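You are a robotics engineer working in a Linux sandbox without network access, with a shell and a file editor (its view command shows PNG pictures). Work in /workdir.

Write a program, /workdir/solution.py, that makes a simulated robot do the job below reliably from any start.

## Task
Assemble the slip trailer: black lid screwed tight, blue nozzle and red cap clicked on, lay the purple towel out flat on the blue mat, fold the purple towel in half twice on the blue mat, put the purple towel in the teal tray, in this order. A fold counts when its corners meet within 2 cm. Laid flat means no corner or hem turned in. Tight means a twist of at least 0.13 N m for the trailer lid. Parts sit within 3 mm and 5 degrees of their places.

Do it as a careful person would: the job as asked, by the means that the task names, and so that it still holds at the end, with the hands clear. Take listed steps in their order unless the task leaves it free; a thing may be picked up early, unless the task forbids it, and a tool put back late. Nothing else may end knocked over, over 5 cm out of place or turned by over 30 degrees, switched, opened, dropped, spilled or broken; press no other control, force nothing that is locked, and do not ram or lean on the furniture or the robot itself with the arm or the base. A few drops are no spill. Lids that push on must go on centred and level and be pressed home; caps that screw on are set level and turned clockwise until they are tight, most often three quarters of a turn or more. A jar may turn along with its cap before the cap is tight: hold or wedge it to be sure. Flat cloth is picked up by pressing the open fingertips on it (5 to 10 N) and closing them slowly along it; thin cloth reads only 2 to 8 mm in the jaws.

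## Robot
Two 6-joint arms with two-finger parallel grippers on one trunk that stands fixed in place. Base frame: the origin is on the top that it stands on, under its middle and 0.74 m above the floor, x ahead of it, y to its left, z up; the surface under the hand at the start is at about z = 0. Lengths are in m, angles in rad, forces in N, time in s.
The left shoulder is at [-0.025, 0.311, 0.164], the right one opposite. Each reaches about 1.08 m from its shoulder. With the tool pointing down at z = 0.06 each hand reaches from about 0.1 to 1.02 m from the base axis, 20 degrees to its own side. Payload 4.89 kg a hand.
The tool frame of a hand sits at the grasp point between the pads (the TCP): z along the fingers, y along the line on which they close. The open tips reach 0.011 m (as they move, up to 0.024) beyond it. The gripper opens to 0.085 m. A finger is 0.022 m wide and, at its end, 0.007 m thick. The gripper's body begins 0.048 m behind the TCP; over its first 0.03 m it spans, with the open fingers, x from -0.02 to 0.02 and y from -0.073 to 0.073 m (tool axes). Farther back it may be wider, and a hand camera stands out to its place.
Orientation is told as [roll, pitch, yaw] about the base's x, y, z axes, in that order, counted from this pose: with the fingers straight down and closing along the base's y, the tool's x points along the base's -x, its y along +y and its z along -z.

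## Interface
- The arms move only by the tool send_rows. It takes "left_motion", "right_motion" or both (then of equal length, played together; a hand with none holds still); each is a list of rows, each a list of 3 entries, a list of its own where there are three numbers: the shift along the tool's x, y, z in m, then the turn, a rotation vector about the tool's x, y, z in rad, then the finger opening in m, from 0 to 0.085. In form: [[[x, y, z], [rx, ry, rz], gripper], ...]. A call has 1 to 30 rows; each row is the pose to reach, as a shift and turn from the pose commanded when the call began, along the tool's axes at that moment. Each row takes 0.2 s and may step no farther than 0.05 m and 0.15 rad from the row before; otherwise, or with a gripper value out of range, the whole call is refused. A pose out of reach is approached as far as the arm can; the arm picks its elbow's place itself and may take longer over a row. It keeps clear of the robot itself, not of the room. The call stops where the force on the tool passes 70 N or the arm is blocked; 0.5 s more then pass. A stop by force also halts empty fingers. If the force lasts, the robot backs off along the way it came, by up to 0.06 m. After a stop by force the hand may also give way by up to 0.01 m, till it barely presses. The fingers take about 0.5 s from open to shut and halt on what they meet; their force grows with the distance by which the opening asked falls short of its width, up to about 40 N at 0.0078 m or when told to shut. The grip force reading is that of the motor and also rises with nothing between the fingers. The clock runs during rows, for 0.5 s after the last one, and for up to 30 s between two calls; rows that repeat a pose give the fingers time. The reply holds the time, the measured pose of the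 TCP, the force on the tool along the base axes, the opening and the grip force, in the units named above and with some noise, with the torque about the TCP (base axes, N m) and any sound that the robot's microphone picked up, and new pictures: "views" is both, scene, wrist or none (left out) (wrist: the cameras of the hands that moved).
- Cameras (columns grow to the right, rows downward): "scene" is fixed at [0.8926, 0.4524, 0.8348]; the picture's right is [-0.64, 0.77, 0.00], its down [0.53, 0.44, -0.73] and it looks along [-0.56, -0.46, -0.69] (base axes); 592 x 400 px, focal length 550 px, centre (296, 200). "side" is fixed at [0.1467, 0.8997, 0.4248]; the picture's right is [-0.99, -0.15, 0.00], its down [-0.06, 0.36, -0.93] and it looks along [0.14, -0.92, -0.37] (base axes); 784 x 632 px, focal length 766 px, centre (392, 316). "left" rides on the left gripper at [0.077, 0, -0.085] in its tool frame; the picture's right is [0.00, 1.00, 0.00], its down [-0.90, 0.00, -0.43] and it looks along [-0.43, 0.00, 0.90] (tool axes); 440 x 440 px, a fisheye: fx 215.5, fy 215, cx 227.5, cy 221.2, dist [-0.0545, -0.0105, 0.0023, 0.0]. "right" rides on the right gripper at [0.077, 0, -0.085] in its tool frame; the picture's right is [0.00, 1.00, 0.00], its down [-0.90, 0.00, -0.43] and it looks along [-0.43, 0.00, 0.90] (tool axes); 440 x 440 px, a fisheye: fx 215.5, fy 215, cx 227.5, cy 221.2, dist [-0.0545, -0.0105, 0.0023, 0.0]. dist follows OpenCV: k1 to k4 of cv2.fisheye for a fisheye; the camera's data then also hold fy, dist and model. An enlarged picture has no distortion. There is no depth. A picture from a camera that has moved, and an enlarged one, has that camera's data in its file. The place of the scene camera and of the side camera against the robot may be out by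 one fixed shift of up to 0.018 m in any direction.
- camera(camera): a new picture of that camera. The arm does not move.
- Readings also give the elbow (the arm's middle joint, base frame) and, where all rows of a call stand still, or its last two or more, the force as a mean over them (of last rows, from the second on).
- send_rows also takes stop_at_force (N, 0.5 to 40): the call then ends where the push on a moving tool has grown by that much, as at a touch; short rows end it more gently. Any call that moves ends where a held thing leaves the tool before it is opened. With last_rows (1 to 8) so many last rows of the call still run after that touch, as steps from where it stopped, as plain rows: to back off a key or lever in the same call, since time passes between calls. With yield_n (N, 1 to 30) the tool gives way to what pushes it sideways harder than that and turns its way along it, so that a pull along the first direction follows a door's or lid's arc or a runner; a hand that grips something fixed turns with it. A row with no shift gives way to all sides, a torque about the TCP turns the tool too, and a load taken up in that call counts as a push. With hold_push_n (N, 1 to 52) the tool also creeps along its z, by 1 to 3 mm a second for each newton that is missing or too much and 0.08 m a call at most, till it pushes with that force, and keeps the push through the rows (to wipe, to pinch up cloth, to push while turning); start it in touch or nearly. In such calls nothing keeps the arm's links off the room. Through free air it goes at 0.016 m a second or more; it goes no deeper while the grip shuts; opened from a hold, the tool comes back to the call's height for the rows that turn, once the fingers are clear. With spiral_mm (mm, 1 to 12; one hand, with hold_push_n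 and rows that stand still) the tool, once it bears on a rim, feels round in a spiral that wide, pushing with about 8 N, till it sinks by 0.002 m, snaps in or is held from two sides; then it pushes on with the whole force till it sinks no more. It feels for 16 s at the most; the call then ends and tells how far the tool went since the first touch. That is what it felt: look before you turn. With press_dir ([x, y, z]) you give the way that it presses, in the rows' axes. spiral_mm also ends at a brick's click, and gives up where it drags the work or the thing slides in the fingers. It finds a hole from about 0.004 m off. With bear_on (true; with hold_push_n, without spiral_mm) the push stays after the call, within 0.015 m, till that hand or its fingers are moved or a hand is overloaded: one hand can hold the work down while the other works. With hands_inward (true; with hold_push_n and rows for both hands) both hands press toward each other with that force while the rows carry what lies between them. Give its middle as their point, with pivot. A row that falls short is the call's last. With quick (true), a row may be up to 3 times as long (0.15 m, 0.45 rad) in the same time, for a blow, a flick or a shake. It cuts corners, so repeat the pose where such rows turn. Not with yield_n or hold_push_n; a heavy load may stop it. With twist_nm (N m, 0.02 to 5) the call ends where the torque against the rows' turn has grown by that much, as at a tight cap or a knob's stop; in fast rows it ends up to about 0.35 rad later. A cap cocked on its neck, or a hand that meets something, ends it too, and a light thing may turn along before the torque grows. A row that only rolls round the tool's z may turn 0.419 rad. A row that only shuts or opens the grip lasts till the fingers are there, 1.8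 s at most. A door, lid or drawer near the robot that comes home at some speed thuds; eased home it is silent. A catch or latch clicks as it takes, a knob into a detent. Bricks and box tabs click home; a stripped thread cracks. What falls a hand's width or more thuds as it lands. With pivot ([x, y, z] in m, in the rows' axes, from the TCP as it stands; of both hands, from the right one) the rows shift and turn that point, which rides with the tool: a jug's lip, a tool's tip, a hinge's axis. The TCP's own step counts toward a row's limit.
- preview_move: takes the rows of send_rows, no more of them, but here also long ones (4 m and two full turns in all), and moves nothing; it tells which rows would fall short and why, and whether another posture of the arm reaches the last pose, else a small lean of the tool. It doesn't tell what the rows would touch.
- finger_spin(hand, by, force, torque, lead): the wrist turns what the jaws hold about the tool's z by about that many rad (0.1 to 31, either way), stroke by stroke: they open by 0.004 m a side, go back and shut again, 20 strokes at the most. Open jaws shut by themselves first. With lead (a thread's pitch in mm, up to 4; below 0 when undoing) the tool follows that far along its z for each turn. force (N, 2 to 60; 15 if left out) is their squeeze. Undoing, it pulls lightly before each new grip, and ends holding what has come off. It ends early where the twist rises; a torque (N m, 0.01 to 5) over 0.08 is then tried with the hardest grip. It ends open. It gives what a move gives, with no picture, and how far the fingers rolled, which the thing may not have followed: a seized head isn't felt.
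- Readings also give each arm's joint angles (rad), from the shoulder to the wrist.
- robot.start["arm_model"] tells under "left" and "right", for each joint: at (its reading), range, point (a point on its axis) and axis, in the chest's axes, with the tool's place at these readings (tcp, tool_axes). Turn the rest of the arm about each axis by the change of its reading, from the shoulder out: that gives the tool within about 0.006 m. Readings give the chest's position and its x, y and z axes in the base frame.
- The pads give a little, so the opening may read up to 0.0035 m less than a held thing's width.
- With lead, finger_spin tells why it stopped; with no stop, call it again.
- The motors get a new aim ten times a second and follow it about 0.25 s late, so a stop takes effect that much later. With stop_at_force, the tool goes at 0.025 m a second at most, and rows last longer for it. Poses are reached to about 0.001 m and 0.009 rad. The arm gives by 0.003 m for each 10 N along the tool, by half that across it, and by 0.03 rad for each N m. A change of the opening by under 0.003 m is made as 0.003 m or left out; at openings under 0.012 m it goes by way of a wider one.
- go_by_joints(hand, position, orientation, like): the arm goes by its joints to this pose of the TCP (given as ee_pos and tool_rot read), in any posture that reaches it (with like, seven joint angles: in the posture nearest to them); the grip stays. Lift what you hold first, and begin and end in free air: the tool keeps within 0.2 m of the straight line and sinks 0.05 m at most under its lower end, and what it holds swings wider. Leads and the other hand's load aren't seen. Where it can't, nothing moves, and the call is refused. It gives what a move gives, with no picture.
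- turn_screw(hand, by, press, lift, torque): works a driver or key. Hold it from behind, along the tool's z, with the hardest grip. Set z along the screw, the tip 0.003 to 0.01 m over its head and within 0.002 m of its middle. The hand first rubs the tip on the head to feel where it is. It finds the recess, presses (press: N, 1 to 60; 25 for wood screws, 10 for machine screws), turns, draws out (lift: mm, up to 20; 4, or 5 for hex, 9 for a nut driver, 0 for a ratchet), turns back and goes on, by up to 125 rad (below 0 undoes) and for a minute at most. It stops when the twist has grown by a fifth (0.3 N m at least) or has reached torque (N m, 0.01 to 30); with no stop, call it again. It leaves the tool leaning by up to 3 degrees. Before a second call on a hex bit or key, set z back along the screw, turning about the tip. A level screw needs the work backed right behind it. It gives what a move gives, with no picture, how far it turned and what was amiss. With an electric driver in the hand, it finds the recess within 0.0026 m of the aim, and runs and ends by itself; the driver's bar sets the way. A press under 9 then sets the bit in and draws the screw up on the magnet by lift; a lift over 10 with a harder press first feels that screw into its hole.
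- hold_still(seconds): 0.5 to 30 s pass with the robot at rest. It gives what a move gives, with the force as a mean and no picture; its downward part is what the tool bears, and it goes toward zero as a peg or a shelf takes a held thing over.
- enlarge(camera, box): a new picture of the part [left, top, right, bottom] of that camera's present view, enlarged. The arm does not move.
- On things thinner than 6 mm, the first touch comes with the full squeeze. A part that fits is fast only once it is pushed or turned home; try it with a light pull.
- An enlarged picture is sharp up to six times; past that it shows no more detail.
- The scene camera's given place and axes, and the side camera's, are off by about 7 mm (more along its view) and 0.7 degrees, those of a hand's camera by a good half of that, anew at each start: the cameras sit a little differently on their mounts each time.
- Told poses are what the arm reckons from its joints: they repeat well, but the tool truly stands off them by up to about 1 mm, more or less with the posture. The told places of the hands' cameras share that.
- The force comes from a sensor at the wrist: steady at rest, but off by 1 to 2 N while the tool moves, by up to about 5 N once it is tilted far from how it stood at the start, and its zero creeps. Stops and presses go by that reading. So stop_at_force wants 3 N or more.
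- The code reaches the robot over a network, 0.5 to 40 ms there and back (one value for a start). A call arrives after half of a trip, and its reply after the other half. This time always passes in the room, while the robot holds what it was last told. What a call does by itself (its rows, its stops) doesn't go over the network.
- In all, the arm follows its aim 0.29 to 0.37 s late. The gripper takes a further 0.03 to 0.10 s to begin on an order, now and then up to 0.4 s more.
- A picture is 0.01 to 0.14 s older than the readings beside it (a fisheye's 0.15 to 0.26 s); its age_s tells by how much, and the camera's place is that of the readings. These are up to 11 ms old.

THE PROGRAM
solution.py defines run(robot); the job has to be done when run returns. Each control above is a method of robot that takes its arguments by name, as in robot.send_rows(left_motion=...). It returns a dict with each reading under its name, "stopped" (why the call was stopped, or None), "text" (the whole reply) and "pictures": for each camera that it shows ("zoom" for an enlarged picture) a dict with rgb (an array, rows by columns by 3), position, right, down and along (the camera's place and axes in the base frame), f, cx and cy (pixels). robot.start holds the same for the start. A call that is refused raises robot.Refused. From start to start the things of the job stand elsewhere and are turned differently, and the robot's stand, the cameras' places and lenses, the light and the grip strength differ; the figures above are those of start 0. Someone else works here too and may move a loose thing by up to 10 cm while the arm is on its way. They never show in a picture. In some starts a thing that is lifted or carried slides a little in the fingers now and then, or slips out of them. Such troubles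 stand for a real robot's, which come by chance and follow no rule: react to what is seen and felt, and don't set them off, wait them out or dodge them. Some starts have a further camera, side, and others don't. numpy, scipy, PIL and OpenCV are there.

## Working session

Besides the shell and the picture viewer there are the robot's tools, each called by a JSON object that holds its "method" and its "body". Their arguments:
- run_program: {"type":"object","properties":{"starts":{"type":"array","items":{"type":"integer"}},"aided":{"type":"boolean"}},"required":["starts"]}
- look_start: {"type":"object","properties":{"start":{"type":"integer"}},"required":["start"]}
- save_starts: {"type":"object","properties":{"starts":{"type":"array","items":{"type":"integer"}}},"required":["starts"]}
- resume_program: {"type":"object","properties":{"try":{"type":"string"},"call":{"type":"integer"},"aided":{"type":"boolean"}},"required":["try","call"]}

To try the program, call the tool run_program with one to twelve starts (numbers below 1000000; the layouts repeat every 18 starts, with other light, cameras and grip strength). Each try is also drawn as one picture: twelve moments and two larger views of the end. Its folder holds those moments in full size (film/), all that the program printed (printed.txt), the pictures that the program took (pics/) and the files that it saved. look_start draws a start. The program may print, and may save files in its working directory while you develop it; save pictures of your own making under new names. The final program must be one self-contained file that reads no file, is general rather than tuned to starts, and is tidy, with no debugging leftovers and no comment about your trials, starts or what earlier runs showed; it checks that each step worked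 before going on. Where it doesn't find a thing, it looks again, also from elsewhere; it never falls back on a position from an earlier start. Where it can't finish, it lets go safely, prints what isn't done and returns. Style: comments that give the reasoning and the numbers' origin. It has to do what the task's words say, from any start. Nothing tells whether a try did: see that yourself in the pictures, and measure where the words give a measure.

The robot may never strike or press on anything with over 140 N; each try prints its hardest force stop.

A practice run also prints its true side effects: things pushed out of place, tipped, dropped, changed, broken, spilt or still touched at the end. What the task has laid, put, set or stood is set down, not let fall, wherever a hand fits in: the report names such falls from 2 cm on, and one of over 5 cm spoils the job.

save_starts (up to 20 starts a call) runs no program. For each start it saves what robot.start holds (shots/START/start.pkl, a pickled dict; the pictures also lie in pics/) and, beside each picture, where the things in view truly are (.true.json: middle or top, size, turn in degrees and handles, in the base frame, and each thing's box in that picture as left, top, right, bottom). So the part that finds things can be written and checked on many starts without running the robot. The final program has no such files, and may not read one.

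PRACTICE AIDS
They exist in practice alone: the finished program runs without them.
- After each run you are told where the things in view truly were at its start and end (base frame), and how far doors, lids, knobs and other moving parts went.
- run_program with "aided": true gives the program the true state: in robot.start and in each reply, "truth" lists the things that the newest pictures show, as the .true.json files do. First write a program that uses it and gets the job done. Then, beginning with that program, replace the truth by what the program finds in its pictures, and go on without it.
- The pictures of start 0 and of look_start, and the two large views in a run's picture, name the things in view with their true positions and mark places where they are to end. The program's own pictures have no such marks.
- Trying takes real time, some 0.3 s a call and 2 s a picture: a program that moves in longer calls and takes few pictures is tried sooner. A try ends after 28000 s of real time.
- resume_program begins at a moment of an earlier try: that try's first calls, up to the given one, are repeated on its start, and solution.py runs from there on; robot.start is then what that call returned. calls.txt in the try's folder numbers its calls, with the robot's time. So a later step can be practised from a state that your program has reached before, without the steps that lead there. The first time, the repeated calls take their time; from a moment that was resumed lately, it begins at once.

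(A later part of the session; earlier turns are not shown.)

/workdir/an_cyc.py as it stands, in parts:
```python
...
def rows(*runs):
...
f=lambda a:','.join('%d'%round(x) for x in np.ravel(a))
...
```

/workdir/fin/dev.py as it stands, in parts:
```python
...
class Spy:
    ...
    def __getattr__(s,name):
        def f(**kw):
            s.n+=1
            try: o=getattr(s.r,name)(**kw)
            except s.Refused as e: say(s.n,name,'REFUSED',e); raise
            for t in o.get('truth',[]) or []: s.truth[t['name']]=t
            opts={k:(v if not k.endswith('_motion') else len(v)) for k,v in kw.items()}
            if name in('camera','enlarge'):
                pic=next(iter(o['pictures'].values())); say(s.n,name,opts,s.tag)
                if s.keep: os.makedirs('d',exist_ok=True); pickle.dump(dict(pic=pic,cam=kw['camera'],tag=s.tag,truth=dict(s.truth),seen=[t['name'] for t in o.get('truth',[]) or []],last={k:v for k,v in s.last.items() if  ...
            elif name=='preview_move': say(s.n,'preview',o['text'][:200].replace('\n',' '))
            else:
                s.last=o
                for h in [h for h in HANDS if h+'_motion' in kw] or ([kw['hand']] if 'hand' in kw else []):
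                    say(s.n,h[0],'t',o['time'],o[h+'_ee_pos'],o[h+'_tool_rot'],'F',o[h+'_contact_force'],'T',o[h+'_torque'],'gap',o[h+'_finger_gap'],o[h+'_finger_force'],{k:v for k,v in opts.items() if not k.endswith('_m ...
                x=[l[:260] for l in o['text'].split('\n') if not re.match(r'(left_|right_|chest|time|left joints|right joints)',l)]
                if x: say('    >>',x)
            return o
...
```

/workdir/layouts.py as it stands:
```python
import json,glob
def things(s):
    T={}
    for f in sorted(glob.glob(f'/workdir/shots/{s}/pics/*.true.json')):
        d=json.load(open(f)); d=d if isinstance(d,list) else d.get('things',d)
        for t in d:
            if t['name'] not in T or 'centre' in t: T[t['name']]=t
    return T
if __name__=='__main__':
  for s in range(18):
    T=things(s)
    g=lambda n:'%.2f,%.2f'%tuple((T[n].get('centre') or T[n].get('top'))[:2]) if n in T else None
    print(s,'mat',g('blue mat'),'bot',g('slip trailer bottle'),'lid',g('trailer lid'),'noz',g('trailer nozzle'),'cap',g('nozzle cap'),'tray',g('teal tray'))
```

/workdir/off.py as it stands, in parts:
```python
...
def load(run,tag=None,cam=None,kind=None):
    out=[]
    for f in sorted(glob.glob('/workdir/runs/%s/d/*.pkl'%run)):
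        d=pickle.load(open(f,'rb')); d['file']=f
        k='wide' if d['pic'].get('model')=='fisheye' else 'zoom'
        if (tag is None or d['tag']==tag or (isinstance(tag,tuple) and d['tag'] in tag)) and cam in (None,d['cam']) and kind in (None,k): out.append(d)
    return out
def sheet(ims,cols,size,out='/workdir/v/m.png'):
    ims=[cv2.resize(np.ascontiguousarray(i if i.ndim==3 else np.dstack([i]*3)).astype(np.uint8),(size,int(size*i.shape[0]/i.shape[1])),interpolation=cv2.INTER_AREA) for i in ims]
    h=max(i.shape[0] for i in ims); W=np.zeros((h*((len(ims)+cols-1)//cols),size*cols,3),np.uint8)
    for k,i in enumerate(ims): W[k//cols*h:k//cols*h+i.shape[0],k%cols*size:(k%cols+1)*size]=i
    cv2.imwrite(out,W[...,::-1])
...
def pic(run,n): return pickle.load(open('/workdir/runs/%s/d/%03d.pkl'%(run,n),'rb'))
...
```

```bash
cd /workdir && cat > /tmp/u2.py <<'E'
from an_cyc import *
Rs=rows(*['%03d'%k for k in range(77,89)])
out=[]
for R in Rs:
    L=R['log'].split('\n')
    i=[k for k,l in enumerate(L) if l.startswith('LIFTED')]
    if not i or 'f2' not in R: continue
    i=i[0]; pin=[l for l in L[:i] if l.startswith('PINCH')][-1]; g,fo=ast.literal_eval(pin[6:])[0]
    touch=[l for l in L[:i] if 'stop_at_force' in l][-1]; P=np.array(ast.literal_eval(re.search(r'\[.*?\]',touch)[0]))
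    cl=[l for l in L[:i] if 'hold_push_n' in l][-1]; Q=np.array(ast.literal_eval(re.search(r'\[.*?\]',cl)[0]))
    C=np.array(R['f2']['C'])[R['idx']]  # D C B A
    out.append((R['run'],g,R['lift'],fo,P[2],Q[2],1e3*(P[1]-C[:,1]),1e3*(P[0]-C[3,0]),R['V']))
print(len(out))
for o in sorted(out,key=lambda o:o[2]):
    print(o[0][:3],o[0][9:],'g%.1f L%.1f F%d z%.1f>%.1f'%(1e3*o[1],1e3*o[2],o[3],1e3*o[4],1e3*o[5]),'y-DCBA',f(o[6]),'x',round(o[7]),o[8] or '')
E
./py /tmp/u2.py | awk 'NR<=26 || NR%5==0'
```

```text
100
088 223 g8.0 L7.2 F39 z34.3>34.7 y-DCBA -576,-575,-579,-575 x -128 
088 223 g8.3 L8.0 F33 z34.5>36.2 y-DCBA -547,-542,-543,-546 x -99 
088 228 g13.7 L8.4 F33 z30.3>31.2 y-DCBA -18,-13,-14,-19 x -56 
088 229 g8.8 L8.4 F33 z30.0>34.7 y-DCBA -23,-17,-20,-22 x -59 
088 229 g11.5 L11.2 F44 z30.6>30.9 y-DCBA -8,-18,-19,-11 x -64 
081 125 g12.8 L11.9 F37 z29.3>35.0 y-DCBA -19,-22,-19,-20 x -72 {'cpos': 88, 'twist': 0.18}
087 205 g13.0 L11.9 F44 z30.0>33.7 y-DCBA -7,-18,-19,-13 x -58 {'back': 0.028, 'push': 10}
081 127 g12.4 L12.0 F39 z30.6>33.6 y-DCBA -16,-11,-14,-17 x -74 {'cpos': 88, 'twist': 0.12}
083 155 g12.7 L12.0 F35 z30.2>33.2 y-DCBA -14,-18,-19,-20 x -57 {'sg': 0.032, 'sd': 0.028}
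084 161 g12.5 L12.0 F43 z30.6>34.8 y-DCBA -11,-14,-16,-22 x -60 
084 163 g12.8 L12.0 F35 z29.8>34.2 y-DCBA -13,-15,-17,-17 x -63 
086 196 g12.0 L12.0 F41 z30.2>36.1 y-DCBA -19,-15,-13,-18 x -66 {'nudge': 11, 'over': 8}
088 217 g12.8 L12.0 F38 z30.2>33.8 y-DCBA -20,-18,-21,-20 x -59 
086 192 g12.7 L12.1 F36 z31.2>34.8 y-DCBA -18,-17,-19,-19 x -60 {'nudge': 0, 'over': 12}
086 194 g12.8 L12.1 F35 z31.0>35.5 y-DCBA -18,-13,-19,-20 x -65 {'nudge': 11, 'over': 8}
086 199 g12.4 L12.1 F39 z30.4>35.2 y-DCBA -22,-16,-19,-19 x -59 {'nudge': 0, 'over': 12}
088 221 g12.4 L12.1 F37 z30.0>35.3 y-DCBA -21,-18,-19,-20 x -60 
084 172 g12.8 L12.2 F41 z30.3>36.0 y-DCBA -21,-13,-14,-17 x -56 
086 193 g13.3 L12.2 F37 z30.2>35.2 y-DCBA -22,-15,-14,-20 x -62 {'nudge': 8, 'over': 16}
081 123 g12.8 L12.3 F34 z29.1>33.7 y-DCBA -20,-17,-17,-19 x -74 {'cpos': 88, 'twist': 0.18}
084 164 g12.7 L12.3 F43 z30.1>34.8 y-DCBA -21,-19,-13,-14 x -41 
085 182 g13.7 L12.3 F33 z31.1>34.2 y-DCBA -19,-13,-17,-19 x -61 {'ops': 'irony ironx pat', 'iron': 10}
085 184 g12.9 L12.3 F38 z30.2>35.2 y-DCBA -17,-19,-23,-21 x -59 {'ops': 'ironx irony pat', 'iron': 4}
088 219 g12.7 L12.3 F36 z30.0>35.2 y-DCBA -19,-15,-14,-22 x -60 
088 227 g12.7 L12.3 F34 z30.2>34.8 y-DCBA -20,-16,-21,-21 x -58 
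086 189 g13.2 L12.4 F33 z29.7>34.0 y-DCBA -20,-15,-20,-20 x -64 {'nudge': 8, 'over': 16}
083 149 g14.1 L12.5 F34 z30.2>31.9 y-DCBA -18,-18,-17,-19 x -59 {'sg': 0.026, 'sd': 0.028}
081 128 g13.2 L12.7 F37 z30.2>34.2 y-DCBA -18,-16,-20,-19 x -89 {'cpos': 101, 'twist': 0.12}
086 190 g13.6 L12.8 F27 z29.5>35.0 y-DCBA -20,-20,-21,-23 x -62 {'nudge': 8, 'over': 8}
088 225 g14.0 L13.2 F27 z29.8>32.7 y-DCBA -20,-18,-17,-16 x -62 
083 144 g14.8 L13.6 F29 z30.1>33.1 y-DCBA -18,-17,-13,-19 x -61 {'sg': 0.026, 'sd': 0.018}
087 211 g14.1 L13.6 F42 z30.0>29.5 y-DCBA -18,-15,-7,-17 x -58 {'back': 0.115, 'push': 10}
085 179 g15.1 L13.9 F25 z29.8>30.7 y-DCBA -12,-20,-19,-16 x -64 {'ops': 'irony ironx pat', 'iron': 4}
085 180 g15.2 L14.0 F24 z30.0>31.2 y-DCBA -18,-20,-18,-14 x -63 {'ops': 'irony ironx pat', 'iron': 10}
087 207 g15.2 L14.4 F23 z29.3>30.5 y-DCBA -21,-22,-17,-14 x -64 {'back': 0.04, 'push': 3}
086 200 g16.0 L15.3 F24 z29.9>31.9 y-DCBA -20,-18,-19,-21 x -63 {'nudge': 11, 'over': 16}
077 118 g18.0 L16.7 F9 z29.9>30.6 y-DCBA -20,-12,-19,-18 x -60 {'cpos': 75, 'lroll': 0.4, 'deep': 6, 'twist': 0.18}
077 115 g18.0 L16.8 F9 z30.1>30.6 y-DCBA -17,-15,-19,-19 x -59 {'cpos': 75, 'lroll': 0.4, 'deep': 0, 'twist': 0.12}
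077 110 g17.9 L17.2 F9 z29.9>30.4 y-DCBA -22,-19,-20,-14 x -43 {'cpos': 57, 'lroll': 0.4, 'deep': 0, 'twist': 0.18}
077 108 g18.0 L17.7 F7 z30.1>30.7 y-DCBA -21,-20,-17,-11 x -44 {'cpos': 57, 'lroll': 0, 'deep': 6, 'twist': 0.12}
```

```bash
cd /workdir && grep -n "" runs/088_start219/log.txt | sed -n 22,82p | cut -c1-215
```

```text
22:29 preview every row is in reach
23:30 r t 51.1 [0.42, -0.2296, 0.3004] [0.0, -0.002, -0.005] F [0.8, 0.1, 0.2] T [-0.02, 0.11, 0.02] gap 0.0852 0.1 
24:32 camera {'camera': 'right'} 
25:SURVEY Rectangle(x=np.float64(0.41897271535814284), y=np.float64(0.12720569003280735), yaw=np.float64(-0.00032540740895893144), length=np.float64(0.4805811967164718), width=np.float64(0.5539615121798219)) Rectang
26:CYCLE 0 {}
27:33 r t 55.3 [0.4503, -0.5, 0.3295] [0.0, 0.0, -0.005] F [-0.2, 0.2, 0.2] T [-0.01, -0.02, -0.01] gap 0.0852 0.0 
28:34 l t 59.2 [0.4956, 0.1271, 0.3146] [0.0, 0.0, -0.003] F [0.6, 0.4, 0.4] T [-0.06, 0.1, 0.0] gap 0.0852 0.1 
29:36 camera {'camera': 'left'} flat
30:TIP (array([0.4287, 0.1556, 0.    ]), array([ 0.9789,  0.2042, -0.    ]), 0.04)
31:37 l t 62.0 [0.4092, 0.1518, 0.2002] [0.0, 0.003, 0.206] F [1.0, -0.1, 0.1] T [0.01, 0.15, 0.0] gap 0.04 0.0 
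32:38 l t 63.1 [0.4096, 0.1514, 0.1426] [0.0, 0.005, 0.206] F [0.5, -0.2, -0.1] T [0.04, 0.07, 0.01] gap 0.04 0.0 
33:39 l t 65.0 [0.4091, 0.152, 0.0623] [0.0, 0.005, 0.206] F [0.3, -0.2, 0.4] T [0.04, 0.06, 0.01] gap 0.04 0.0 
34:40 l t 68.0 [0.4094, 0.1521, 0.026] [0.0, 0.005, 0.206] F [0.1, 0.3, 3.2] T [-0.01, 0.13, 0.01] gap 0.04 0.4 {'stop_at_force': 3.0}
35:    >> ["stopped in row 12 (left hand): the force on the tool changed by as much as was asked; the commanded pose now lies on the row's line, as far along as the tool got"]
36:41 l t 71.1 [0.4105, 0.1521, 0.027] [-0.007, -0.002, 0.208] F [-1.0, 0.1, 10.8] T [-0.06, 0.09, 0.02] gap 0.0036 35.9 {'hold_push_n': 10}
37:PINCH [(0.0036, 35.9)]
38:TRIED left 0.02 0.04 0.0036
39:TOOK left 0.0036
40:42 l t 75.6 [0.3598, 0.154, 0.5158] [0.007, 0.0, 0.166] F [0.3, -0.1, -0.5] T [-0.02, 0.01, 0.03] gap 0.0036 35.7 
41:43 l t 79.7 [0.4195, -0.0227, 0.5203] [0.004, 0.002, 1.571] F [0.2, 0.3, -0.9] T [-0.03, 0.04, -0.11] gap 0.0036 35.6 
42:44 l t 81.6 [0.4192, -0.0226, 0.4705] [0.004, 0.002, 1.573] F [0.4, 0.2, -0.2] T [-0.02, 0.06, -0.11] gap 0.0036 35.4 
43:45 l t 86.3 [0.4198, 0.3677, 0.1114] [0.004, 0.004, 1.573] F [0.6, -0.3, 0.4] T [0.02, 0.1, -0.11] gap 0.0036 35.6 
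44:46 r t 90.7 [0.4195, -0.0328, 0.2502] [0.0, -0.003, -1.567] F [0.2, -0.7, 0.5] T [0.1, 0.02, 0.02] gap 0.04 0.0 
45:48 camera {'camera': 'right'} flat
46:TRAIL (array([ 0.4458, -0.079 ,  0.    ]), array([ 0.0565, -0.9984, -0.    ])) 0.4557058744712443
47:49 r t 92.8 [0.4441, -0.0567, 0.1998] [0.004, 0.005, -1.522] F [-0.1, 0.0, 0.7] T [-0.01, -0.02, 0.01] gap 0.04 0.0 
48:50 r t 93.9 [0.4443, -0.0575, 0.1175] [0.0, 0.002, -1.522] F [0.7, 0.3, 0.5] T [-0.06, 0.07, 0.02] gap 0.04 0.0 
49:51 r t 95.8 [0.4449, -0.0575, 0.0374] [0.002, 0.002, -1.522] F [0.2, 0.6, 0.8] T [-0.09, 0.02, 0.03] gap 0.04 0.0 
50:52 r t 97.5 [0.4453, -0.0569, 0.0262] [0.002, 0.003, -1.522] F [0.4, -0.3, 2.3] T [-0.01, 0.11, 0.0] gap 0.04 0.1 {'stop_at_force': 3.0}
51:    >> ["stopped in row 6 (right hand): the force on the tool changed by as much as was asked; the commanded pose now lies on the row's line, as far along as the tool got"]
52:53 r t 101.2 [0.4457, -0.0566, 0.0272] [0.009, 0.007, -1.52] F [1.2, -1.0, 9.9] T [0.13, -0.03, -0.01] gap 0.0036 35.3 {'hold_push_n': 10}
53:PINCH [(0.0036, 35.3)]
54:TRIED right 0.022 0.04 0.0036
55:TOOK right 0.0036
56:54 l t 104.3 [0.5882, 0.3469, 0.3005] [0.004, 0.004, 1.574] F [0.3, -0.3, -0.7] T [-0.02, 0.05, -0.1] gap 0.0036 35.8 
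57:54 r t 104.3 [0.5904, -0.0867, 0.2948] [-0.009, -0.009, -1.569] F [0.4, 0.3, -0.9] T [0.0, -0.01, 0.03] gap 0.0036 35.8 
58:55 l t 106.3 [0.5886, 0.3466, 0.2348] [0.004, 0.004, 1.574] F [0.4, -0.4, 0.1] T [0.01, 0.06, -0.1] gap 0.0036 35.5 
59:55 r t 106.3 [0.5907, -0.0863, 0.2349] [-0.009, -0.007, -1.569] F [0.6, 0.5, 0.1] T [-0.03, 0.0, 0.07] gap 0.0036 35.8 
60:56 l t 110.0 [0.3493, 0.3471, 0.0355] [0.0, 0.004, 1.574] F [1.9, 0.1, 2.4] T [-0.02, 0.1, -0.07] gap 0.0036 35.9 
61:56 r t 110.0 [0.3506, -0.0858, 0.0355] [-0.007, -0.007, -1.569] F [1.5, 0.3, 1.5] T [0.01, 0.06, 0.04] gap 0.0036 35.4 
62:57 r t 111.3 [0.3506, -0.0858, 0.0355] [-0.009, -0.007, -1.569] F [1.0, 0.4, 0.7] T [-0.05, 0.13, 0.01] gap 0.0408 0.1 
63:58 r t 113.0 [0.3501, -0.0868, 0.1845] [-0.007, -0.007, -1.569] F [0.1, 0.0, -0.4] T [0.0, 0.02, -0.02] gap 0.0408 0.0 
64:59 r t 114.3 [0.3507, -0.0857, 0.1846] [-0.007, -0.007, -1.569] F [0.3, -0.2, 0.1] T [0.01, 0.05, -0.02] gap 0.0 24.0 
65:60 r t 115.2 [0.3505, -0.0864, 0.2006] [-0.007, -0.007, -1.569] F [0.2, 0.4, -0.5] T [-0.06, 0.03, -0.03] gap 0.0 24.0 
66:61 r t 118.4 [0.4697, 0.0473, 0.2499] [-0.002, 0.002, -0.501] F [0.1, -0.7, 0.7] T [0.09, -0.01, 0.0] gap 0.04 0.0 
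67:63 camera {'camera': 'right'} flat
68:HEM 0.06607778359518796
69:TROUBLE the towel shows no third corner 
70:65 r t 121.6 [0.4697, 0.0472, 0.2499] [-0.001, 0.001, -0.503] F [0.0, -0.7, 0.9] T [0.08, -0.03, -0.01] gap 0.04 0.0 
71:66 r t 126.3 [0.4509, -0.4999, 0.3288] [0.005, -0.002, 0.0] F [0.3, -0.1, 0.2] T [0.01, 0.04, 0.01] gap 0.0848 0.0 
72:67 l t 128.2 [0.3491, 0.3477, 0.0588] [0.003, 0.004, 1.574] F [0.7, 0.1, -0.9] T [-0.03, 0.11, -0.08] gap 0.0036 35.9 
73:68 l t 129.7 [0.3491, 0.3477, 0.0588] [0.003, 0.004, 1.574] F [0.6, 0.0, -0.5] T [0.01, 0.1, -0.01] gap 0.0404 0.0 
74:69 l t 131.4 [0.3489, 0.3473, 0.2091] [0.002, 0.004, 1.574] F [0.6, 0.2, -0.6] T [-0.03, 0.1, -0.02] gap 0.0404 0.2 
75:70 l t 132.6 [0.3489, 0.3473, 0.2091] [0.002, 0.004, 1.574] F [0.2, 0.2, -0.4] T [-0.03, 0.04, -0.02] gap 0.0 25.3 
76:71 l t 136.9 [0.3808, 0.5501, 0.3498] [-0.003, 0.002, 0.003] F [0.5, 0.2, -0.3] T [-0.04, 0.08, -0.01] gap 0.0852 0.1 
77:CYCLE 1 {}
78:72 l t 140.8 [0.4947, 0.1268, 0.3144] [-0.003, 0.002, 0.003] F [0.3, 0.6, 0.2] T [-0.09, 0.06, -0.01] gap 0.0852 0.1 
79:74 camera {'camera': 'left'} flat
80:TIP (array([0.3423, 0.3791, 0.    ]), array([-0.2903,  0.9569, -0.    ]), 0.04)
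81:75 l t 146.8 [0.349, 0.3606, 0.2007] [0.0, -0.004, 1.861] F [0.6, 0.1, 0.0] T [0.0, 0.08, 0.0] gap 0.04 0.0 
82:76 l t 147.9 [0.3477, 0.36, 0.1423] [0.002, -0.004, 1.861] F [0.9, 0.2, 0.1] T [-0.03, 0.13, 0.0] gap 0.04 0.0 
```

```bash
cd /workdir && grep -n "70 N\|passed" runs/088_start219/log.txt | cut -c1-300; cat > /tmp/u3.py <<'E'
from off import *
ims=[pic('088_start219',n)['pic']['rgb'] for n in (48,63,74)]
print(pic('088_start219',63)['truth']['purple towel'])
for run in ('088_start220',):
    for d in load(run,'flat',None,'wide')[:9]: ims.append(d['pic']['rgb']); print(d['file'],d['cam'])
sheet(ims,4,400)
E
./py /tmp/u3.py; grep -n "TROUBLE\|ANGLES\|TRAIL\|TRIED\|HEM\|PEAK\|CYCLE" runs/088_start220/log.txt | cut -c1-200 | head -30
```

```text
88:    >> ['stops so far: 1, the hardest at 70 N', 'stopped in row 7 (left hand): the force on the tool passed its limit at 70 N (the readings are from after the stop); the commanded pose is now the measured one']
90:    >> ['stops so far: 1, the hardest at 70 N']
95:    >> ['stops so far: 1, the hardest at 70 N']
97:    >> ['stops so far: 1, the hardest at 70 N']
99:    >> ['stops so far: 1, the hardest at 70 N']
101:    >> ['stops so far: 1, the hardest at 70 N']
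103:    >> ['stops so far: 1, the hardest at 70 N']
104:    >> ['stops so far: 1, the hardest at 70 N']
108:    >> ['stops so far: 1, the hardest at 70 N']
110:    >> ['stops so far: 1, the hardest at 70 N']
112:    >> ['stops so far: 1, the hardest at 70 N']
114:    >> ['stops so far: 1, the hardest at 70 N', "stopped in row 7 (right hand): the force on the tool changed by as much as was asked; the commanded pose now lies on the row's line, as far along as the tool got"]
116:    >> ['stops so far: 1, the hardest at 70 N']
122:    >> ['stops so far: 1, the hardest at 70 N']
125:    >> ['stops so far: 1, the hardest at 70 N']
128:    >> ['stops so far: 1, the hardest at 70 N']
130:    >> ['stops so far: 1, the hardest at 70 N']
132:    >> ['stops so far: 1, the hardest at 70 N']
134:    >> ['stops so far: 1, the hardest at 70 N']
136:    >> ['stops so far: 1, the hardest at 70 N']
138:    >> ['stops so far: 1, the hardest at 70 N']
139:    >> ['stops so far: 1, the hardest at 70 N']
144:    >> ['stops so far: 1, the hardest at 70 N']
146:    >> ['stops so far: 1, the hardest at 70 N']
148:    >> ['stops so far: 1, the hardest at 70 N']
150:    >> ['stops so far: 1, the hardest at 70 N', "stopped in row 6 (right hand): the force on the tool changed by as much as was asked; the commanded pose now lies on the row's line, as far along as the tool got"]
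152:    >> ['stops so far: 1, the hardest at 70 N']
156:    >> ['stops so far: 1, the hardest at 70 N']
159:    >> ['stops so far: 1, the hardest at 70 N']
162:    >> ['stops so far: 1, the hardest at 70 N']
165:    >> ['stops so far: 1, the hardest at 70 N']
168:    >> ['stops so far: 1, the hardest at 70 N']
171:    >> ['stops so far: 1, the hardest at 70 N']
173:    >> ['stops so far: 1, the hardest at 70 N']
175:    >> ['stops so far: 1, the hardest at 70 N']
176:    >> ['stops so far: 1, the hardest at 70 N']
178:    >> ['stops so far: 1, the hardest at 70 N']
180:    >> ['stops so far: 1, the hardest at 70 N']
182:    >> ['stops so far: 1, the hardest at 70 N']
184:    >> ['stops so far: 1, the hardest at 70 N']
188:    >> ['stops so far: 1, the hardest at 70 N']
190:    >> ['stops so far: 1, the hardest at 70 N']
192:    >> ['stops so far: 1, the hardest at 70 N', "stopped in row 9 (left hand): the force on the tool changed by as much as was asked; the commanded pose now lies on the row's line, as far along as the tool got"]
194:    >> ['stops so far: 1, the hardest at 70 N']
196:    >> ['stops so far: 1, the hardest at 70 N']
198:    >> ['stops so far: 1, the hardest at 70 N']
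200:    >> ['stops so far: 1, the hardest at 70 N']
201:    >> ['stops so far: 1, the hardest at 70 N']
203:    >> ['stops so far: 1, the hardest at 70 N']
205:    >> ['stops so far: 1, the hardest at 70 N']
207:    >> ['stops so far: 1, the hardest at 70 N']
209:    >> ['stops so far: 1, the hardest at 70 N']
214:    >> ['stops so far: 1, the hardest at 70 N']
216:    >> ['stops so far: 1, the hardest at 70 N']
218:    >> ['stops so far: 1, the hardest at 70 N']
220:    >> ['stops so far: 1, the hardest at 70 N']
223:    >> ['stops so far: 1, the hardest at 70 N']
225:    >> ['stops so far: 1, the hardest at 70 N', "stopped in row 6 (left hand): the force on the tool changed by as much as was asked; the commanded pose now lies on the row's line, as far along as the tool got"]
227:    >> ['stops so far: 1, the hardest at 70 N', "stopped in row 6 (right hand): the force on the tool changed by as much as was asked; the commanded pose now lies on the row's line, as far along as the tool got"]
229:    >> ['stops so far: 1, the hardest at 70 N']
231:    >> ['stops so far: 1, the hardest at 70 N']
235:    >> ['stops so far: 1, the hardest at 70 N']
238:    >> ['stops so far: 1, the hardest at 70 N']
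241:    >> ['stops so far: 1, the hardest at 70 N']
245:    >> ['stops so far: 1, the hardest at 70 N']
248:    >> ['stops so far: 1, the hardest at 70 N']
251:    >> ['stops so far: 1, the hardest at 70 N']
254:    >> ['stops so far: 1, the hardest at 70 N']
257:    >> ['stops so far: 1, the hardest at 70 N']
259:    >> ['stops so far: 1, the hardest at 70 N']
261:    >> ['stops so far: 1, the hardest at 70 N']
263:    >> ['stops so far: 1, the hardest at 70 N']
265:    >> ['stops so far: 1, the hardest at 70 N']
266:    >> ['stops so far: 1, the hardest at 70 N']
270:    >> ['stops so far: 1, the hardest at 70 N']
272:    >> ['stops so far: 1, the hardest at 70 N']
273:    >> ['stops so far: 1, the hardest at 70 N']
275:    >> ['stops so far: 1, the hardest at 70 N']
279:    >> ['stops so far: 1, the hardest at 70 N']
281:    >> ['stops so far: 1, the hardest at 70 N']
283:    >> ['stops so far: 1, the hardest at 70 N']
285:    >> ['stops so far: 1, the hardest at 70 N']
287:    >> ['stops so far: 1, the hardest at 70 N']
290:    >> ['stops so far: 1, the hardest at 70 N']
292:    >> ['stops so far: 1, the hardest at 70 N', "stopped in row 9 (left hand): the force on the tool changed by as much as was asked; the commanded pose now lies on the row's line, as far along as the tool got"]
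294:    >> ['stops so far: 1, the hardest at 70 N', "stopped in row 8 (right hand): the force on the tool changed by as much as was asked; the commanded pose now lies on the row's line, as far along as the tool got"]
297:    >> ['stops so far: 1, the hardest at 70 N']
302:    >> ['stops so far: 1, the hardest at 70 N']
305:    >> ['stops so far: 1, the hardest at 70 N']
308:    >> ['stops so far: 1, the hardest at 70 N']
311:    >> ['stops so far: 1, the hardest at 70 N']
314:    >> ['stops so far: 1, the hardest at 70 N']
316:    >> ['stops so far: 1, the hardest at 70 N']
318:    >> ['stops so far: 1, the hardest at 70 N']
320:    >> ['stops so far: 1, the hardest at 70 N']
322:    >> ['stops so far: 1, the hardest at 70 N']
324:    >> ['stops so far: 1, the hardest at 70 N']
325:    >> ['stops so far: 1, the hardest at 70 N']
329:    >> ['stops so far: 1, the hardest at 70 N']
331:    >> ['stops so far: 1, the hardest at 70 N']
333:    >> ['stops so far: 1, the hardest at 70 N']
334:    >> ['stops so far: 1, the hardest at 70 N']
338:    >> ['stops so far: 1, the hardest at 70 N']
340:    >> ['stops so far: 1, the hardest at 70 N']
341:    >> ['stops so far: 1, the hardest at 70 N']
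344:    >> ['stops so far: 1, the hardest at 70 N']
346:    >> ['stops so far: 1, the hardest at 70 N']
348:    >> ['stops so far: 1, the hardest at 70 N']
350:    >> ['stops so far: 1, the hardest at 70 N', "stopped in row 10 (right hand): the force on the tool changed by as much as was asked; the commanded pose now lies on the row's line, as far along as the tool got"]
352:    >> ['stops so far: 1, the hardest at 70 N']
355:    >> ['stops so far: 1, the hardest at 70 N']
358:    >> ['stops so far: 1, the hardest at 70 N']
360:    >> ['stops so far: 1, the hardest at 70 N']
361:    >> ['stops so far: 1, the hardest at 70 N']
364:    >> ['stops so far: 1, the hardest at 70 N']
367:    >> ['stops so far: 1, the hardest at 70 N']
369:    >> ['stops so far: 1, the hardest at 70 N']
371:    >> ['stops so far: 1, the hardest at 70 N']
373:    >> ['stops so far: 1, the hardest at 70 N']
375:    >> ['stops so far: 1, the hardest at 70 N']
377:    >> ['stops so far: 1, the hardest at 70 N']
379:    >> ['stops so far: 1, the hardest at 70 N']
380:    >> ['stops so far: 1, the hardest at 70 N']
385:    >> ['stops so far: 1, the hardest at 70 N']
387:    >> ['stops so far: 1, the hardest at 70 N']
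388:    >> ['stops so far: 1, the hardest at 70 N']
392:    >> ['stops so far: 1, the hardest at 70 N']
394:    >> ['stops so far: 1, the hardest at 70 N']
396:    >> ['stops so far: 1, the hardest at 70 N']
398:    >> ['stops so far: 1, the hardest at 70 N']
400:    >> ['stops so far: 1, the hardest at 70 N', "stopped in row 11 (right hand): the force on the tool changed by as much as was asked; the commanded pose now lies on the row's line, as far along as the tool got"]
403:    >> ['stops so far: 1, the hardest at 70 N']
405:    >> ['stops so far: 1, the hardest at 70 N']
407:    >> ['stops so far: 1, the hardest at 70 N']
409:    >> ['stops so far: 1, the hardest at 70 N']
410:    >> ['stops so far: 1, the hardest at 70 N']
415:    >> ['stops so far: 1, the hardest at 70 N']
417:    >> ['stops so far: 1, the hardest at 70 N']
418:    >> ['stops so far: 1, the hardest at 70 N']
422:    >> ['stops so far: 1, the hardest at 70 N']
424:    >> ['stops so far: 1, the hardest at 70 N']
{'name': 'purple towel', 'centre': [0.42, 0.134, 0.008], 'corners': [[0.442, -0.032, 0.003], [0.553, 0.22, 0.003], [0.349, 0.371, 0.019], [0.352, -0.111, 0.016]], 'top_z': 0.033, 'own_corners': [[0.352, -0.111, 0.016], [0.553, 0.22, 0.003], [0.349, 0.371, 0.019], [0.464, 0.06, 0.009]], 'lies_open': 0.5}
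/workdir/runs/088_start220/d/036.pkl left
/workdir/runs/088_start220/d/048.pkl right
/workdir/runs/088_start220/d/063.pkl right
/workdir/runs/088_start220/d/079.pkl left
/workdir/runs/088_start220/d/094.pkl left
/workdir/runs/088_start220/d/107.pkl right
/workdir/runs/088_start220/d/122.pkl right
/workdir/runs/088_start220/d/139.pkl left
/workdir/runs/088_start220/d/151.pkl right
26:CYCLE 0 {}
38:TRIED left 0.02 0.04 0.0049
46:TRAIL (array([ 0.419 , -0.1373,  0.    ]), array([-0.0804, -0.9968, -0.    ])) 0.45990056257569883
54:TRIED right 0.022 0.04 0.0049
68:HEM 0.10428821103251561
69:PEAK [0.4963 0.0391 0.    ] [ 0.5566 -0.0087  0.    ] 0.3220814818942633
97:ANGLES [ 90.  99.  79. 121.] [0.0123 0.0034 0.0108 0.0181]
98:TROUBLE the towel does not lie flat 
102:CYCLE 1 {}
114:TRIED left 0.02 0.028 0.0043
122:TRAIL (array([ 0.4271, -0.1295,  0.    ]), array([ 0.4932, -0.8699, -0.    ])) 0.4530876439517947
130:TRIED right 0.022 0.04 0.0043
144:HEM 0.13732329628302242
145:PEAK [ 0.5443 -0.0065  0.    ] [ 0.5562 -0.0089  0.    ] 0.3862906167553205
155:TROUBLE the right hand has no hold of the towel 
163:CYCLE 2 {}
174:TRIED left 0.02 0.04 0.0065
182:TRAIL (array([ 0.4044, -0.033 ,  0.    ]), array([-0.0232, -0.9997, -0.    ])) 0.3569260220830432
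198:TRIED left 0.02 0.04 0.0076
207:TRAIL (array([ 0.4535, -0.017 ,  0.    ]), array([ 0.3977, -0.9175, -0.    ])) 0.34731391386925814
224:TRIED left 0.02 0.04 0.0072
232:TRAIL (array([ 0.4066, -0.05  ,  0.    ]), array([ 0.0432, -0.9991, -0.    ])) 0.37355775536171104
248:TRIED left 0.02 0.04 0.0032
257:TRAIL (array([ 0.4386, -0.1154,  0.    ]), array([ 0.0894, -0.996 , -0.    ])) 0.4393638144561445
265:TRIED right 0.022 0.04 0.0065
279:HEM -0.11871301574483764
293:TRIED left 0.02 0.04 0.0043
301:TRAIL (array([ 0.4652, -0.1168,  0.    ]), array([ 0.0904, -0.9959, -0.    ])) 0.4457610501939904
309:TRIED right 0.022 0.04 0.0065
323:HEM 0.08673700879504469
```

View /workdir/v/m.png

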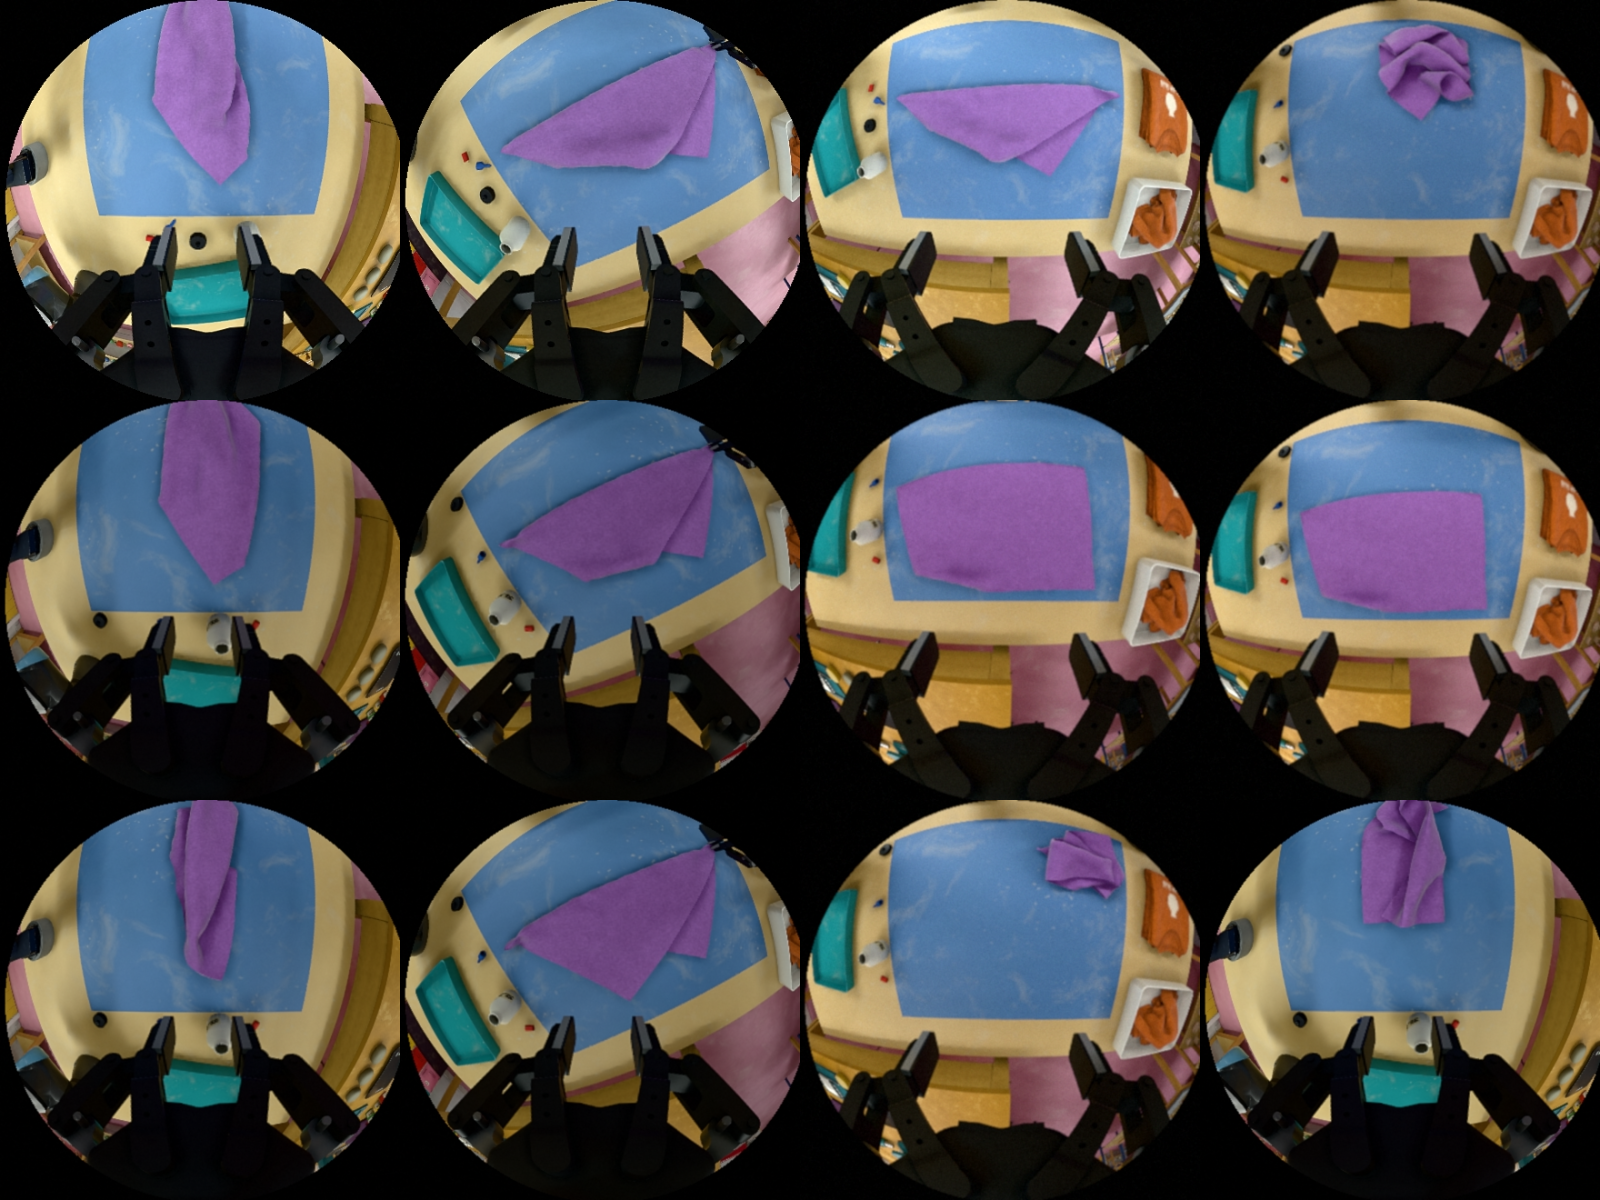

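```bash
cd /workdir && sed -i "s/(left_|right_|chest|time|left joints|right joints)/(left_|right_|chest|time|left joints|right joints|stops so far)/" fin/dev.py && sed -n '202,400p' runs/088_start228/log.txt | grep -v "stop_at_force\|force on the tool changed" | grep -B3 -A1 "TROUBLE\|TRAIL\|PINCH\|HEM\|PEAK" | grep -v "^--" | cut -c1-170 | head -90; cat > /tmp/u3.py <<'E'
from off import *
ims=[]
for d in load('088_start228','flat',None,'wide')[4:16]: ims.append(d['pic']['rgb']); print(d['file'][-7:],d['cam'])
sheet(ims,4,380)
E
./py /tmp/u3.py
```

```text
170 l t 318.0 [0.4432, 0.0476, 0.1415] [-0.002, 0.004, 0.771] F [0.0, -0.1, 0.6] T [0.04, -0.02, -0.01] gap 0.0401 0.1 
171 l t 319.8 [0.4433, 0.0475, 0.0634] [-0.004, 0.002, 0.771] F [0.1, 0.0, 0.1] T [0.03, 0.0, -0.01] gap 0.0401 0.0 
173 l t 330.6 [0.4432, 0.0476, 0.0243] [0.0, 0.0, 0.764] F [-2.6, 1.4, 11.3] T [0.06, 0.04, -0.03] gap 0.0036 6.9 {'hold_push_n': 10}
PINCH [(0.0036, 6.9)]
TRIED left 0.02 0.04 0.0036
177 l t 344.0 [0.4018, 0.3111, 0.1083] [0.002, -0.002, 1.575] F [-0.3, 0.1, -0.3] T [0.0, -0.07, -0.02] gap 0.0036 7.0 
178 r t 348.2 [0.3997, -0.0876, 0.2506] [-0.002, -0.002, -1.567] F [0.1, 0.2, 0.1] T [-0.03, 0.0, 0.0] gap 0.0396 0.1 
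180 camera {'camera': 'right'} flat
TRAIL (array([ 0.3758, -0.1018,  0.    ]), array([-0.4277, -0.9039, -0.    ])) 0.4220880704488524
181 r t 350.9 [0.3858, -0.0812, 0.1994] [0.002, 0.0, -2.016] F [0.4, -0.3, 0.4] T [0.06, 0.07, 0.02] gap 0.0396 0.0 
182 r t 351.9 [0.3841, -0.0819, 0.1177] [0.0, -0.002, -2.016] F [0.2, 0.6, 0.4] T [-0.07, 0.04, 0.01] gap 0.0396 0.2 
183 r t 353.7 [0.3857, -0.0815, 0.0374] [0.002, 0.0, -2.016] F [-0.3, -0.2, -0.3] T [0.03, -0.05, 0.01] gap 0.0396 0.1 
185 r t 362.6 [0.3865, -0.0818, 0.0273] [0.005, 0.005, -2.014] F [0.5, 0.1, 10.3] T [-0.01, -0.03, 0.0] gap 0.0 4.4 {'hold_push_n': 10}
PINCH [(0.0, 4.4)]
186 r t 365.0 [0.3864, -0.0818, 0.0281] [0.005, 0.005, -2.014] F [-0.7, -0.2, 0.0] T [0.04, -0.09, 0.01] gap 0.0401 0.0 
194 r t 372.6 [0.392, -0.0669, 0.1176] [0.0, 0.0, -2.014] F [-0.1, 0.1, 0.3] T [-0.03, -0.01, 0.01] gap 0.0401 0.0 
195 r t 374.4 [0.3921, -0.0665, 0.0374] [0.002, 0.0, -2.014] F [0.4, -0.8, 0.5] T [0.11, 0.06, 0.02] gap 0.0401 0.0 
197 r t 384.0 [0.3919, -0.0659, 0.0278] [0.003, 0.007, -2.021] F [-0.1, -0.3, 10.5] T [-0.01, -0.08, -0.01] gap 0.0031 15.7 {'hold_push_n': 10}
PINCH [(0.0031, 15.7)]
TRIED right 0.035 0.04 0.0031
198 l t 385.7 [0.4815, 0.3025, 0.1995] [0.003, -0.004, 1.575] F [-0.4, -0.1, -0.5] T [0.01, -0.06, -0.06] gap 0.0036 6.2 
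198 r t 385.7 [0.4766, -0.1014, 0.1538] [-0.002, 0.003, -1.805] F [0.5, -0.4, 0.0] T [0.05, 0.07, 0.0] gap 0.0 0.1 
    >> ['stopped in row 7 (right hand): the held thing left the tool; the commanded pose is now the measured one']
TROUBLE a move ended early (stopped in row 7 (right hand): the held thing left the tool; the commanded pose is now the measured one) 
200 r t 388.1 [0.4767, -0.1014, 0.1535] [-0.002, 0.002, -1.807] F [0.3, 0.3, 0.2] T [-0.04, 0.04, 0.0] gap 0.0401 0.2 
212 l t 413.0 [0.5086, 0.3155, 0.1425] [0.002, 0.003, 1.142] F [-0.5, 0.1, 0.3] T [-0.01, -0.08, -0.03] gap 0.0396 0.1 
213 l t 414.8 [0.5087, 0.3168, 0.0625] [0.0, 0.003, 1.142] F [-0.3, 0.1, 0.0] T [-0.02, -0.06, -0.02] gap 0.0396 0.1 
215 l t 421.5 [0.5097, 0.3167, 0.0268] [-0.009, 0.0, 1.145] F [1.3, -1.0, 10.5] T [-0.14, -0.1, -0.02] gap 0.0048 33.9 {'hold_push_n': 10}
PINCH [(0.0048, 33.9)]
TRIED left 0.02 0.04 0.0048
219 l t 436.1 [0.3996, 0.3111, 0.1092] [0.002, -0.004, 1.569] F [-0.3, 0.0, -0.1] T [-0.01, -0.06, -0.11] gap 0.0043 34.1 
220 r t 440.3 [0.4001, -0.0873, 0.2496] [-0.004, -0.004, -1.571] F [0.1, -0.7, -0.7] T [0.11, 0.01, 0.0] gap 0.0401 0.0 
222 camera {'camera': 'right'} flat
TRAIL (array([ 0.447 , -0.0584,  0.    ]), array([ 0.4711, -0.8821, -0.    ])) 0.38195981873053186
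223 l t 443.1 [0.3998, 0.3412, 0.0394] [0.002, -0.004, 1.569] F [-0.3, -0.4, 0.0] T [0.01, -0.07, -0.11] gap 0.0043 33.3 
230 l t 459.7 [0.4372, -0.0404, 0.1422] [-0.002, -0.002, -1.079] F [-0.3, 0.3, 0.2] T [-0.02, -0.05, -0.02] gap 0.0401 0.1 
231 l t 461.5 [0.4373, -0.0408, 0.0631] [-0.002, -0.002, -1.079] F [-0.6, 0.1, -0.1] T [-0.03, -0.1, -0.01] gap 0.0401 0.1 
233 l t 471.8 [0.4385, -0.041, 0.0306] [0.002, -0.002, -1.081] F [1.4, -0.3, 9.5] T [0.08, -0.08, -0.05] gap 0.0031 8.6 {'hold_push_n': 10}
PINCH [(0.0031, 8.6)]
TRIED left 0.02 0.04 0.0031
237 l t 489.0 [0.3997, 0.3136, 0.1106] [0.0, -0.002, 1.571] F [0.0, -0.1, 0.2] T [0.01, -0.02, -0.03] gap 0.0029 7.5 
238 r t 493.2 [0.3991, -0.0868, 0.25] [0.0, -0.002, -1.573] F [0.1, -0.3, 0.4] T [0.07, 0.01, 0.01] gap 0.0401 0.1 
240 camera {'camera': 'right'} flat
TRAIL (array([ 0.4382, -0.086 ,  0.    ]), array([ 0.4005, -0.9163, -0.    ])) 0.4103943286902161
241 r t 495.8 [0.4294, -0.0659, 0.2001] [-0.002, 0.003, -1.154] F [-0.5, -0.5, 0.8] T [0.07, -0.08, 0.01] gap 0.0401 0.1 
242 r t 496.8 [0.4295, -0.066, 0.1176] [-0.003, 0.003, -1.156] F [0.1, -0.2, 0.2] T [0.03, 0.01, 0.01] gap 0.0401 0.1 
243 r t 498.6 [0.4298, -0.0656, 0.0374] [-0.002, 0.003, -1.156] F [0.0, 0.2, 0.5] T [-0.02, 0.01, 0.01] gap 0.0401 0.0 
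245 r t 507.4 [0.431, -0.064, 0.0272] [0.007, 0.0, -1.155] F [0.2, -1.1, 10.4] T [0.11, 0.0, 0.0] gap 0.0029 4.5 {'hold_push_n': 10}
PINCH [(0.0029, 4.5)]
TRIED right 0.022 0.04 0.0029
254 r t 517.9 [0.4256, -0.054, 0.1175] [-0.002, 0.0, -1.199] F [0.8, -0.5, 0.5] T [0.08, 0.12, 0.02] gap 0.0396 0.1 
255 r t 519.6 [0.4266, -0.0549, 0.0374] [0.0, 0.0, -1.199] F [-0.6, 0.4, 0.3] T [-0.05, -0.09, 0.02] gap 0.0396 0.0 
257 r t 524.2 [0.4266, -0.0535, 0.0277] [-0.002, 0.0, -1.199] F [-0.2, 0.4, 10.0] T [0.02, -0.03, 0.01] gap 0.0 27.6 {'hold_push_n': 10}
PINCH [(0.0, 27.6)]
258 r t 526.5 [0.4265, -0.0537, 0.029] [-0.002, 0.0, -1.199] F [-0.2, -0.3, 0.0] T [0.04, -0.02, 0.01] gap 0.0401 0.1 
266 r t 534.6 [0.4202, -0.0399, 0.1174] [0.002, 0.0, -1.208] F [-0.1, -0.6, 1.1] T [0.08, -0.02, 0.02] gap 0.0401 0.2 
267 r t 536.4 [0.4207, -0.0401, 0.0381] [0.004, 0.0, -1.208] F [0.2, -0.2, 0.3] T [0.03, 0.02, 0.02] gap 0.0401 0.1 
269 r t 541.0 [0.4218, -0.0393, 0.0276] [0.011, -0.002, -1.21] F [0.3, -0.3, 10.0] T [-0.02, 0.04, -0.03] gap 0.0031 34.1 {'hold_push_n': 10}
PINCH [(0.0031, 34.1)]
TRIED right 0.05 0.04 0.0031
270 l t 544.0 [0.5698, 0.2923, 0.2998] [0.0, -0.003, 1.571] F [-0.7, -0.3, -0.4] T [0.05, -0.1, -0.04] gap 0.0029 7.9 
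270 r t 544.0 [0.5711, -0.1428, 0.2948] [-0.007, -0.004, -1.567] F [0.0, -0.4, 0.3] T [0.06, 0.01, 0.0] gap 0.0 27.0 
    >> ['stopped in row 13 (right hand): the held thing left the tool; the commanded pose is now the measured one']
TROUBLE a move ended early (stopped in row 13 (right hand): the held thing left the tool; the commanded pose is now the measured one) 
272 r t 546.2 [0.5711, -0.1427, 0.2948] [-0.007, -0.005, -1.567] F [0.1, -0.4, 0.0] T [0.06, 0.03, 0.0] gap 0.0401 0.0 
168.pkl left
180.pkl right
192.pkl right
210.pkl left
222.pkl right
240.pkl right
252.pkl right
264.pkl right
```

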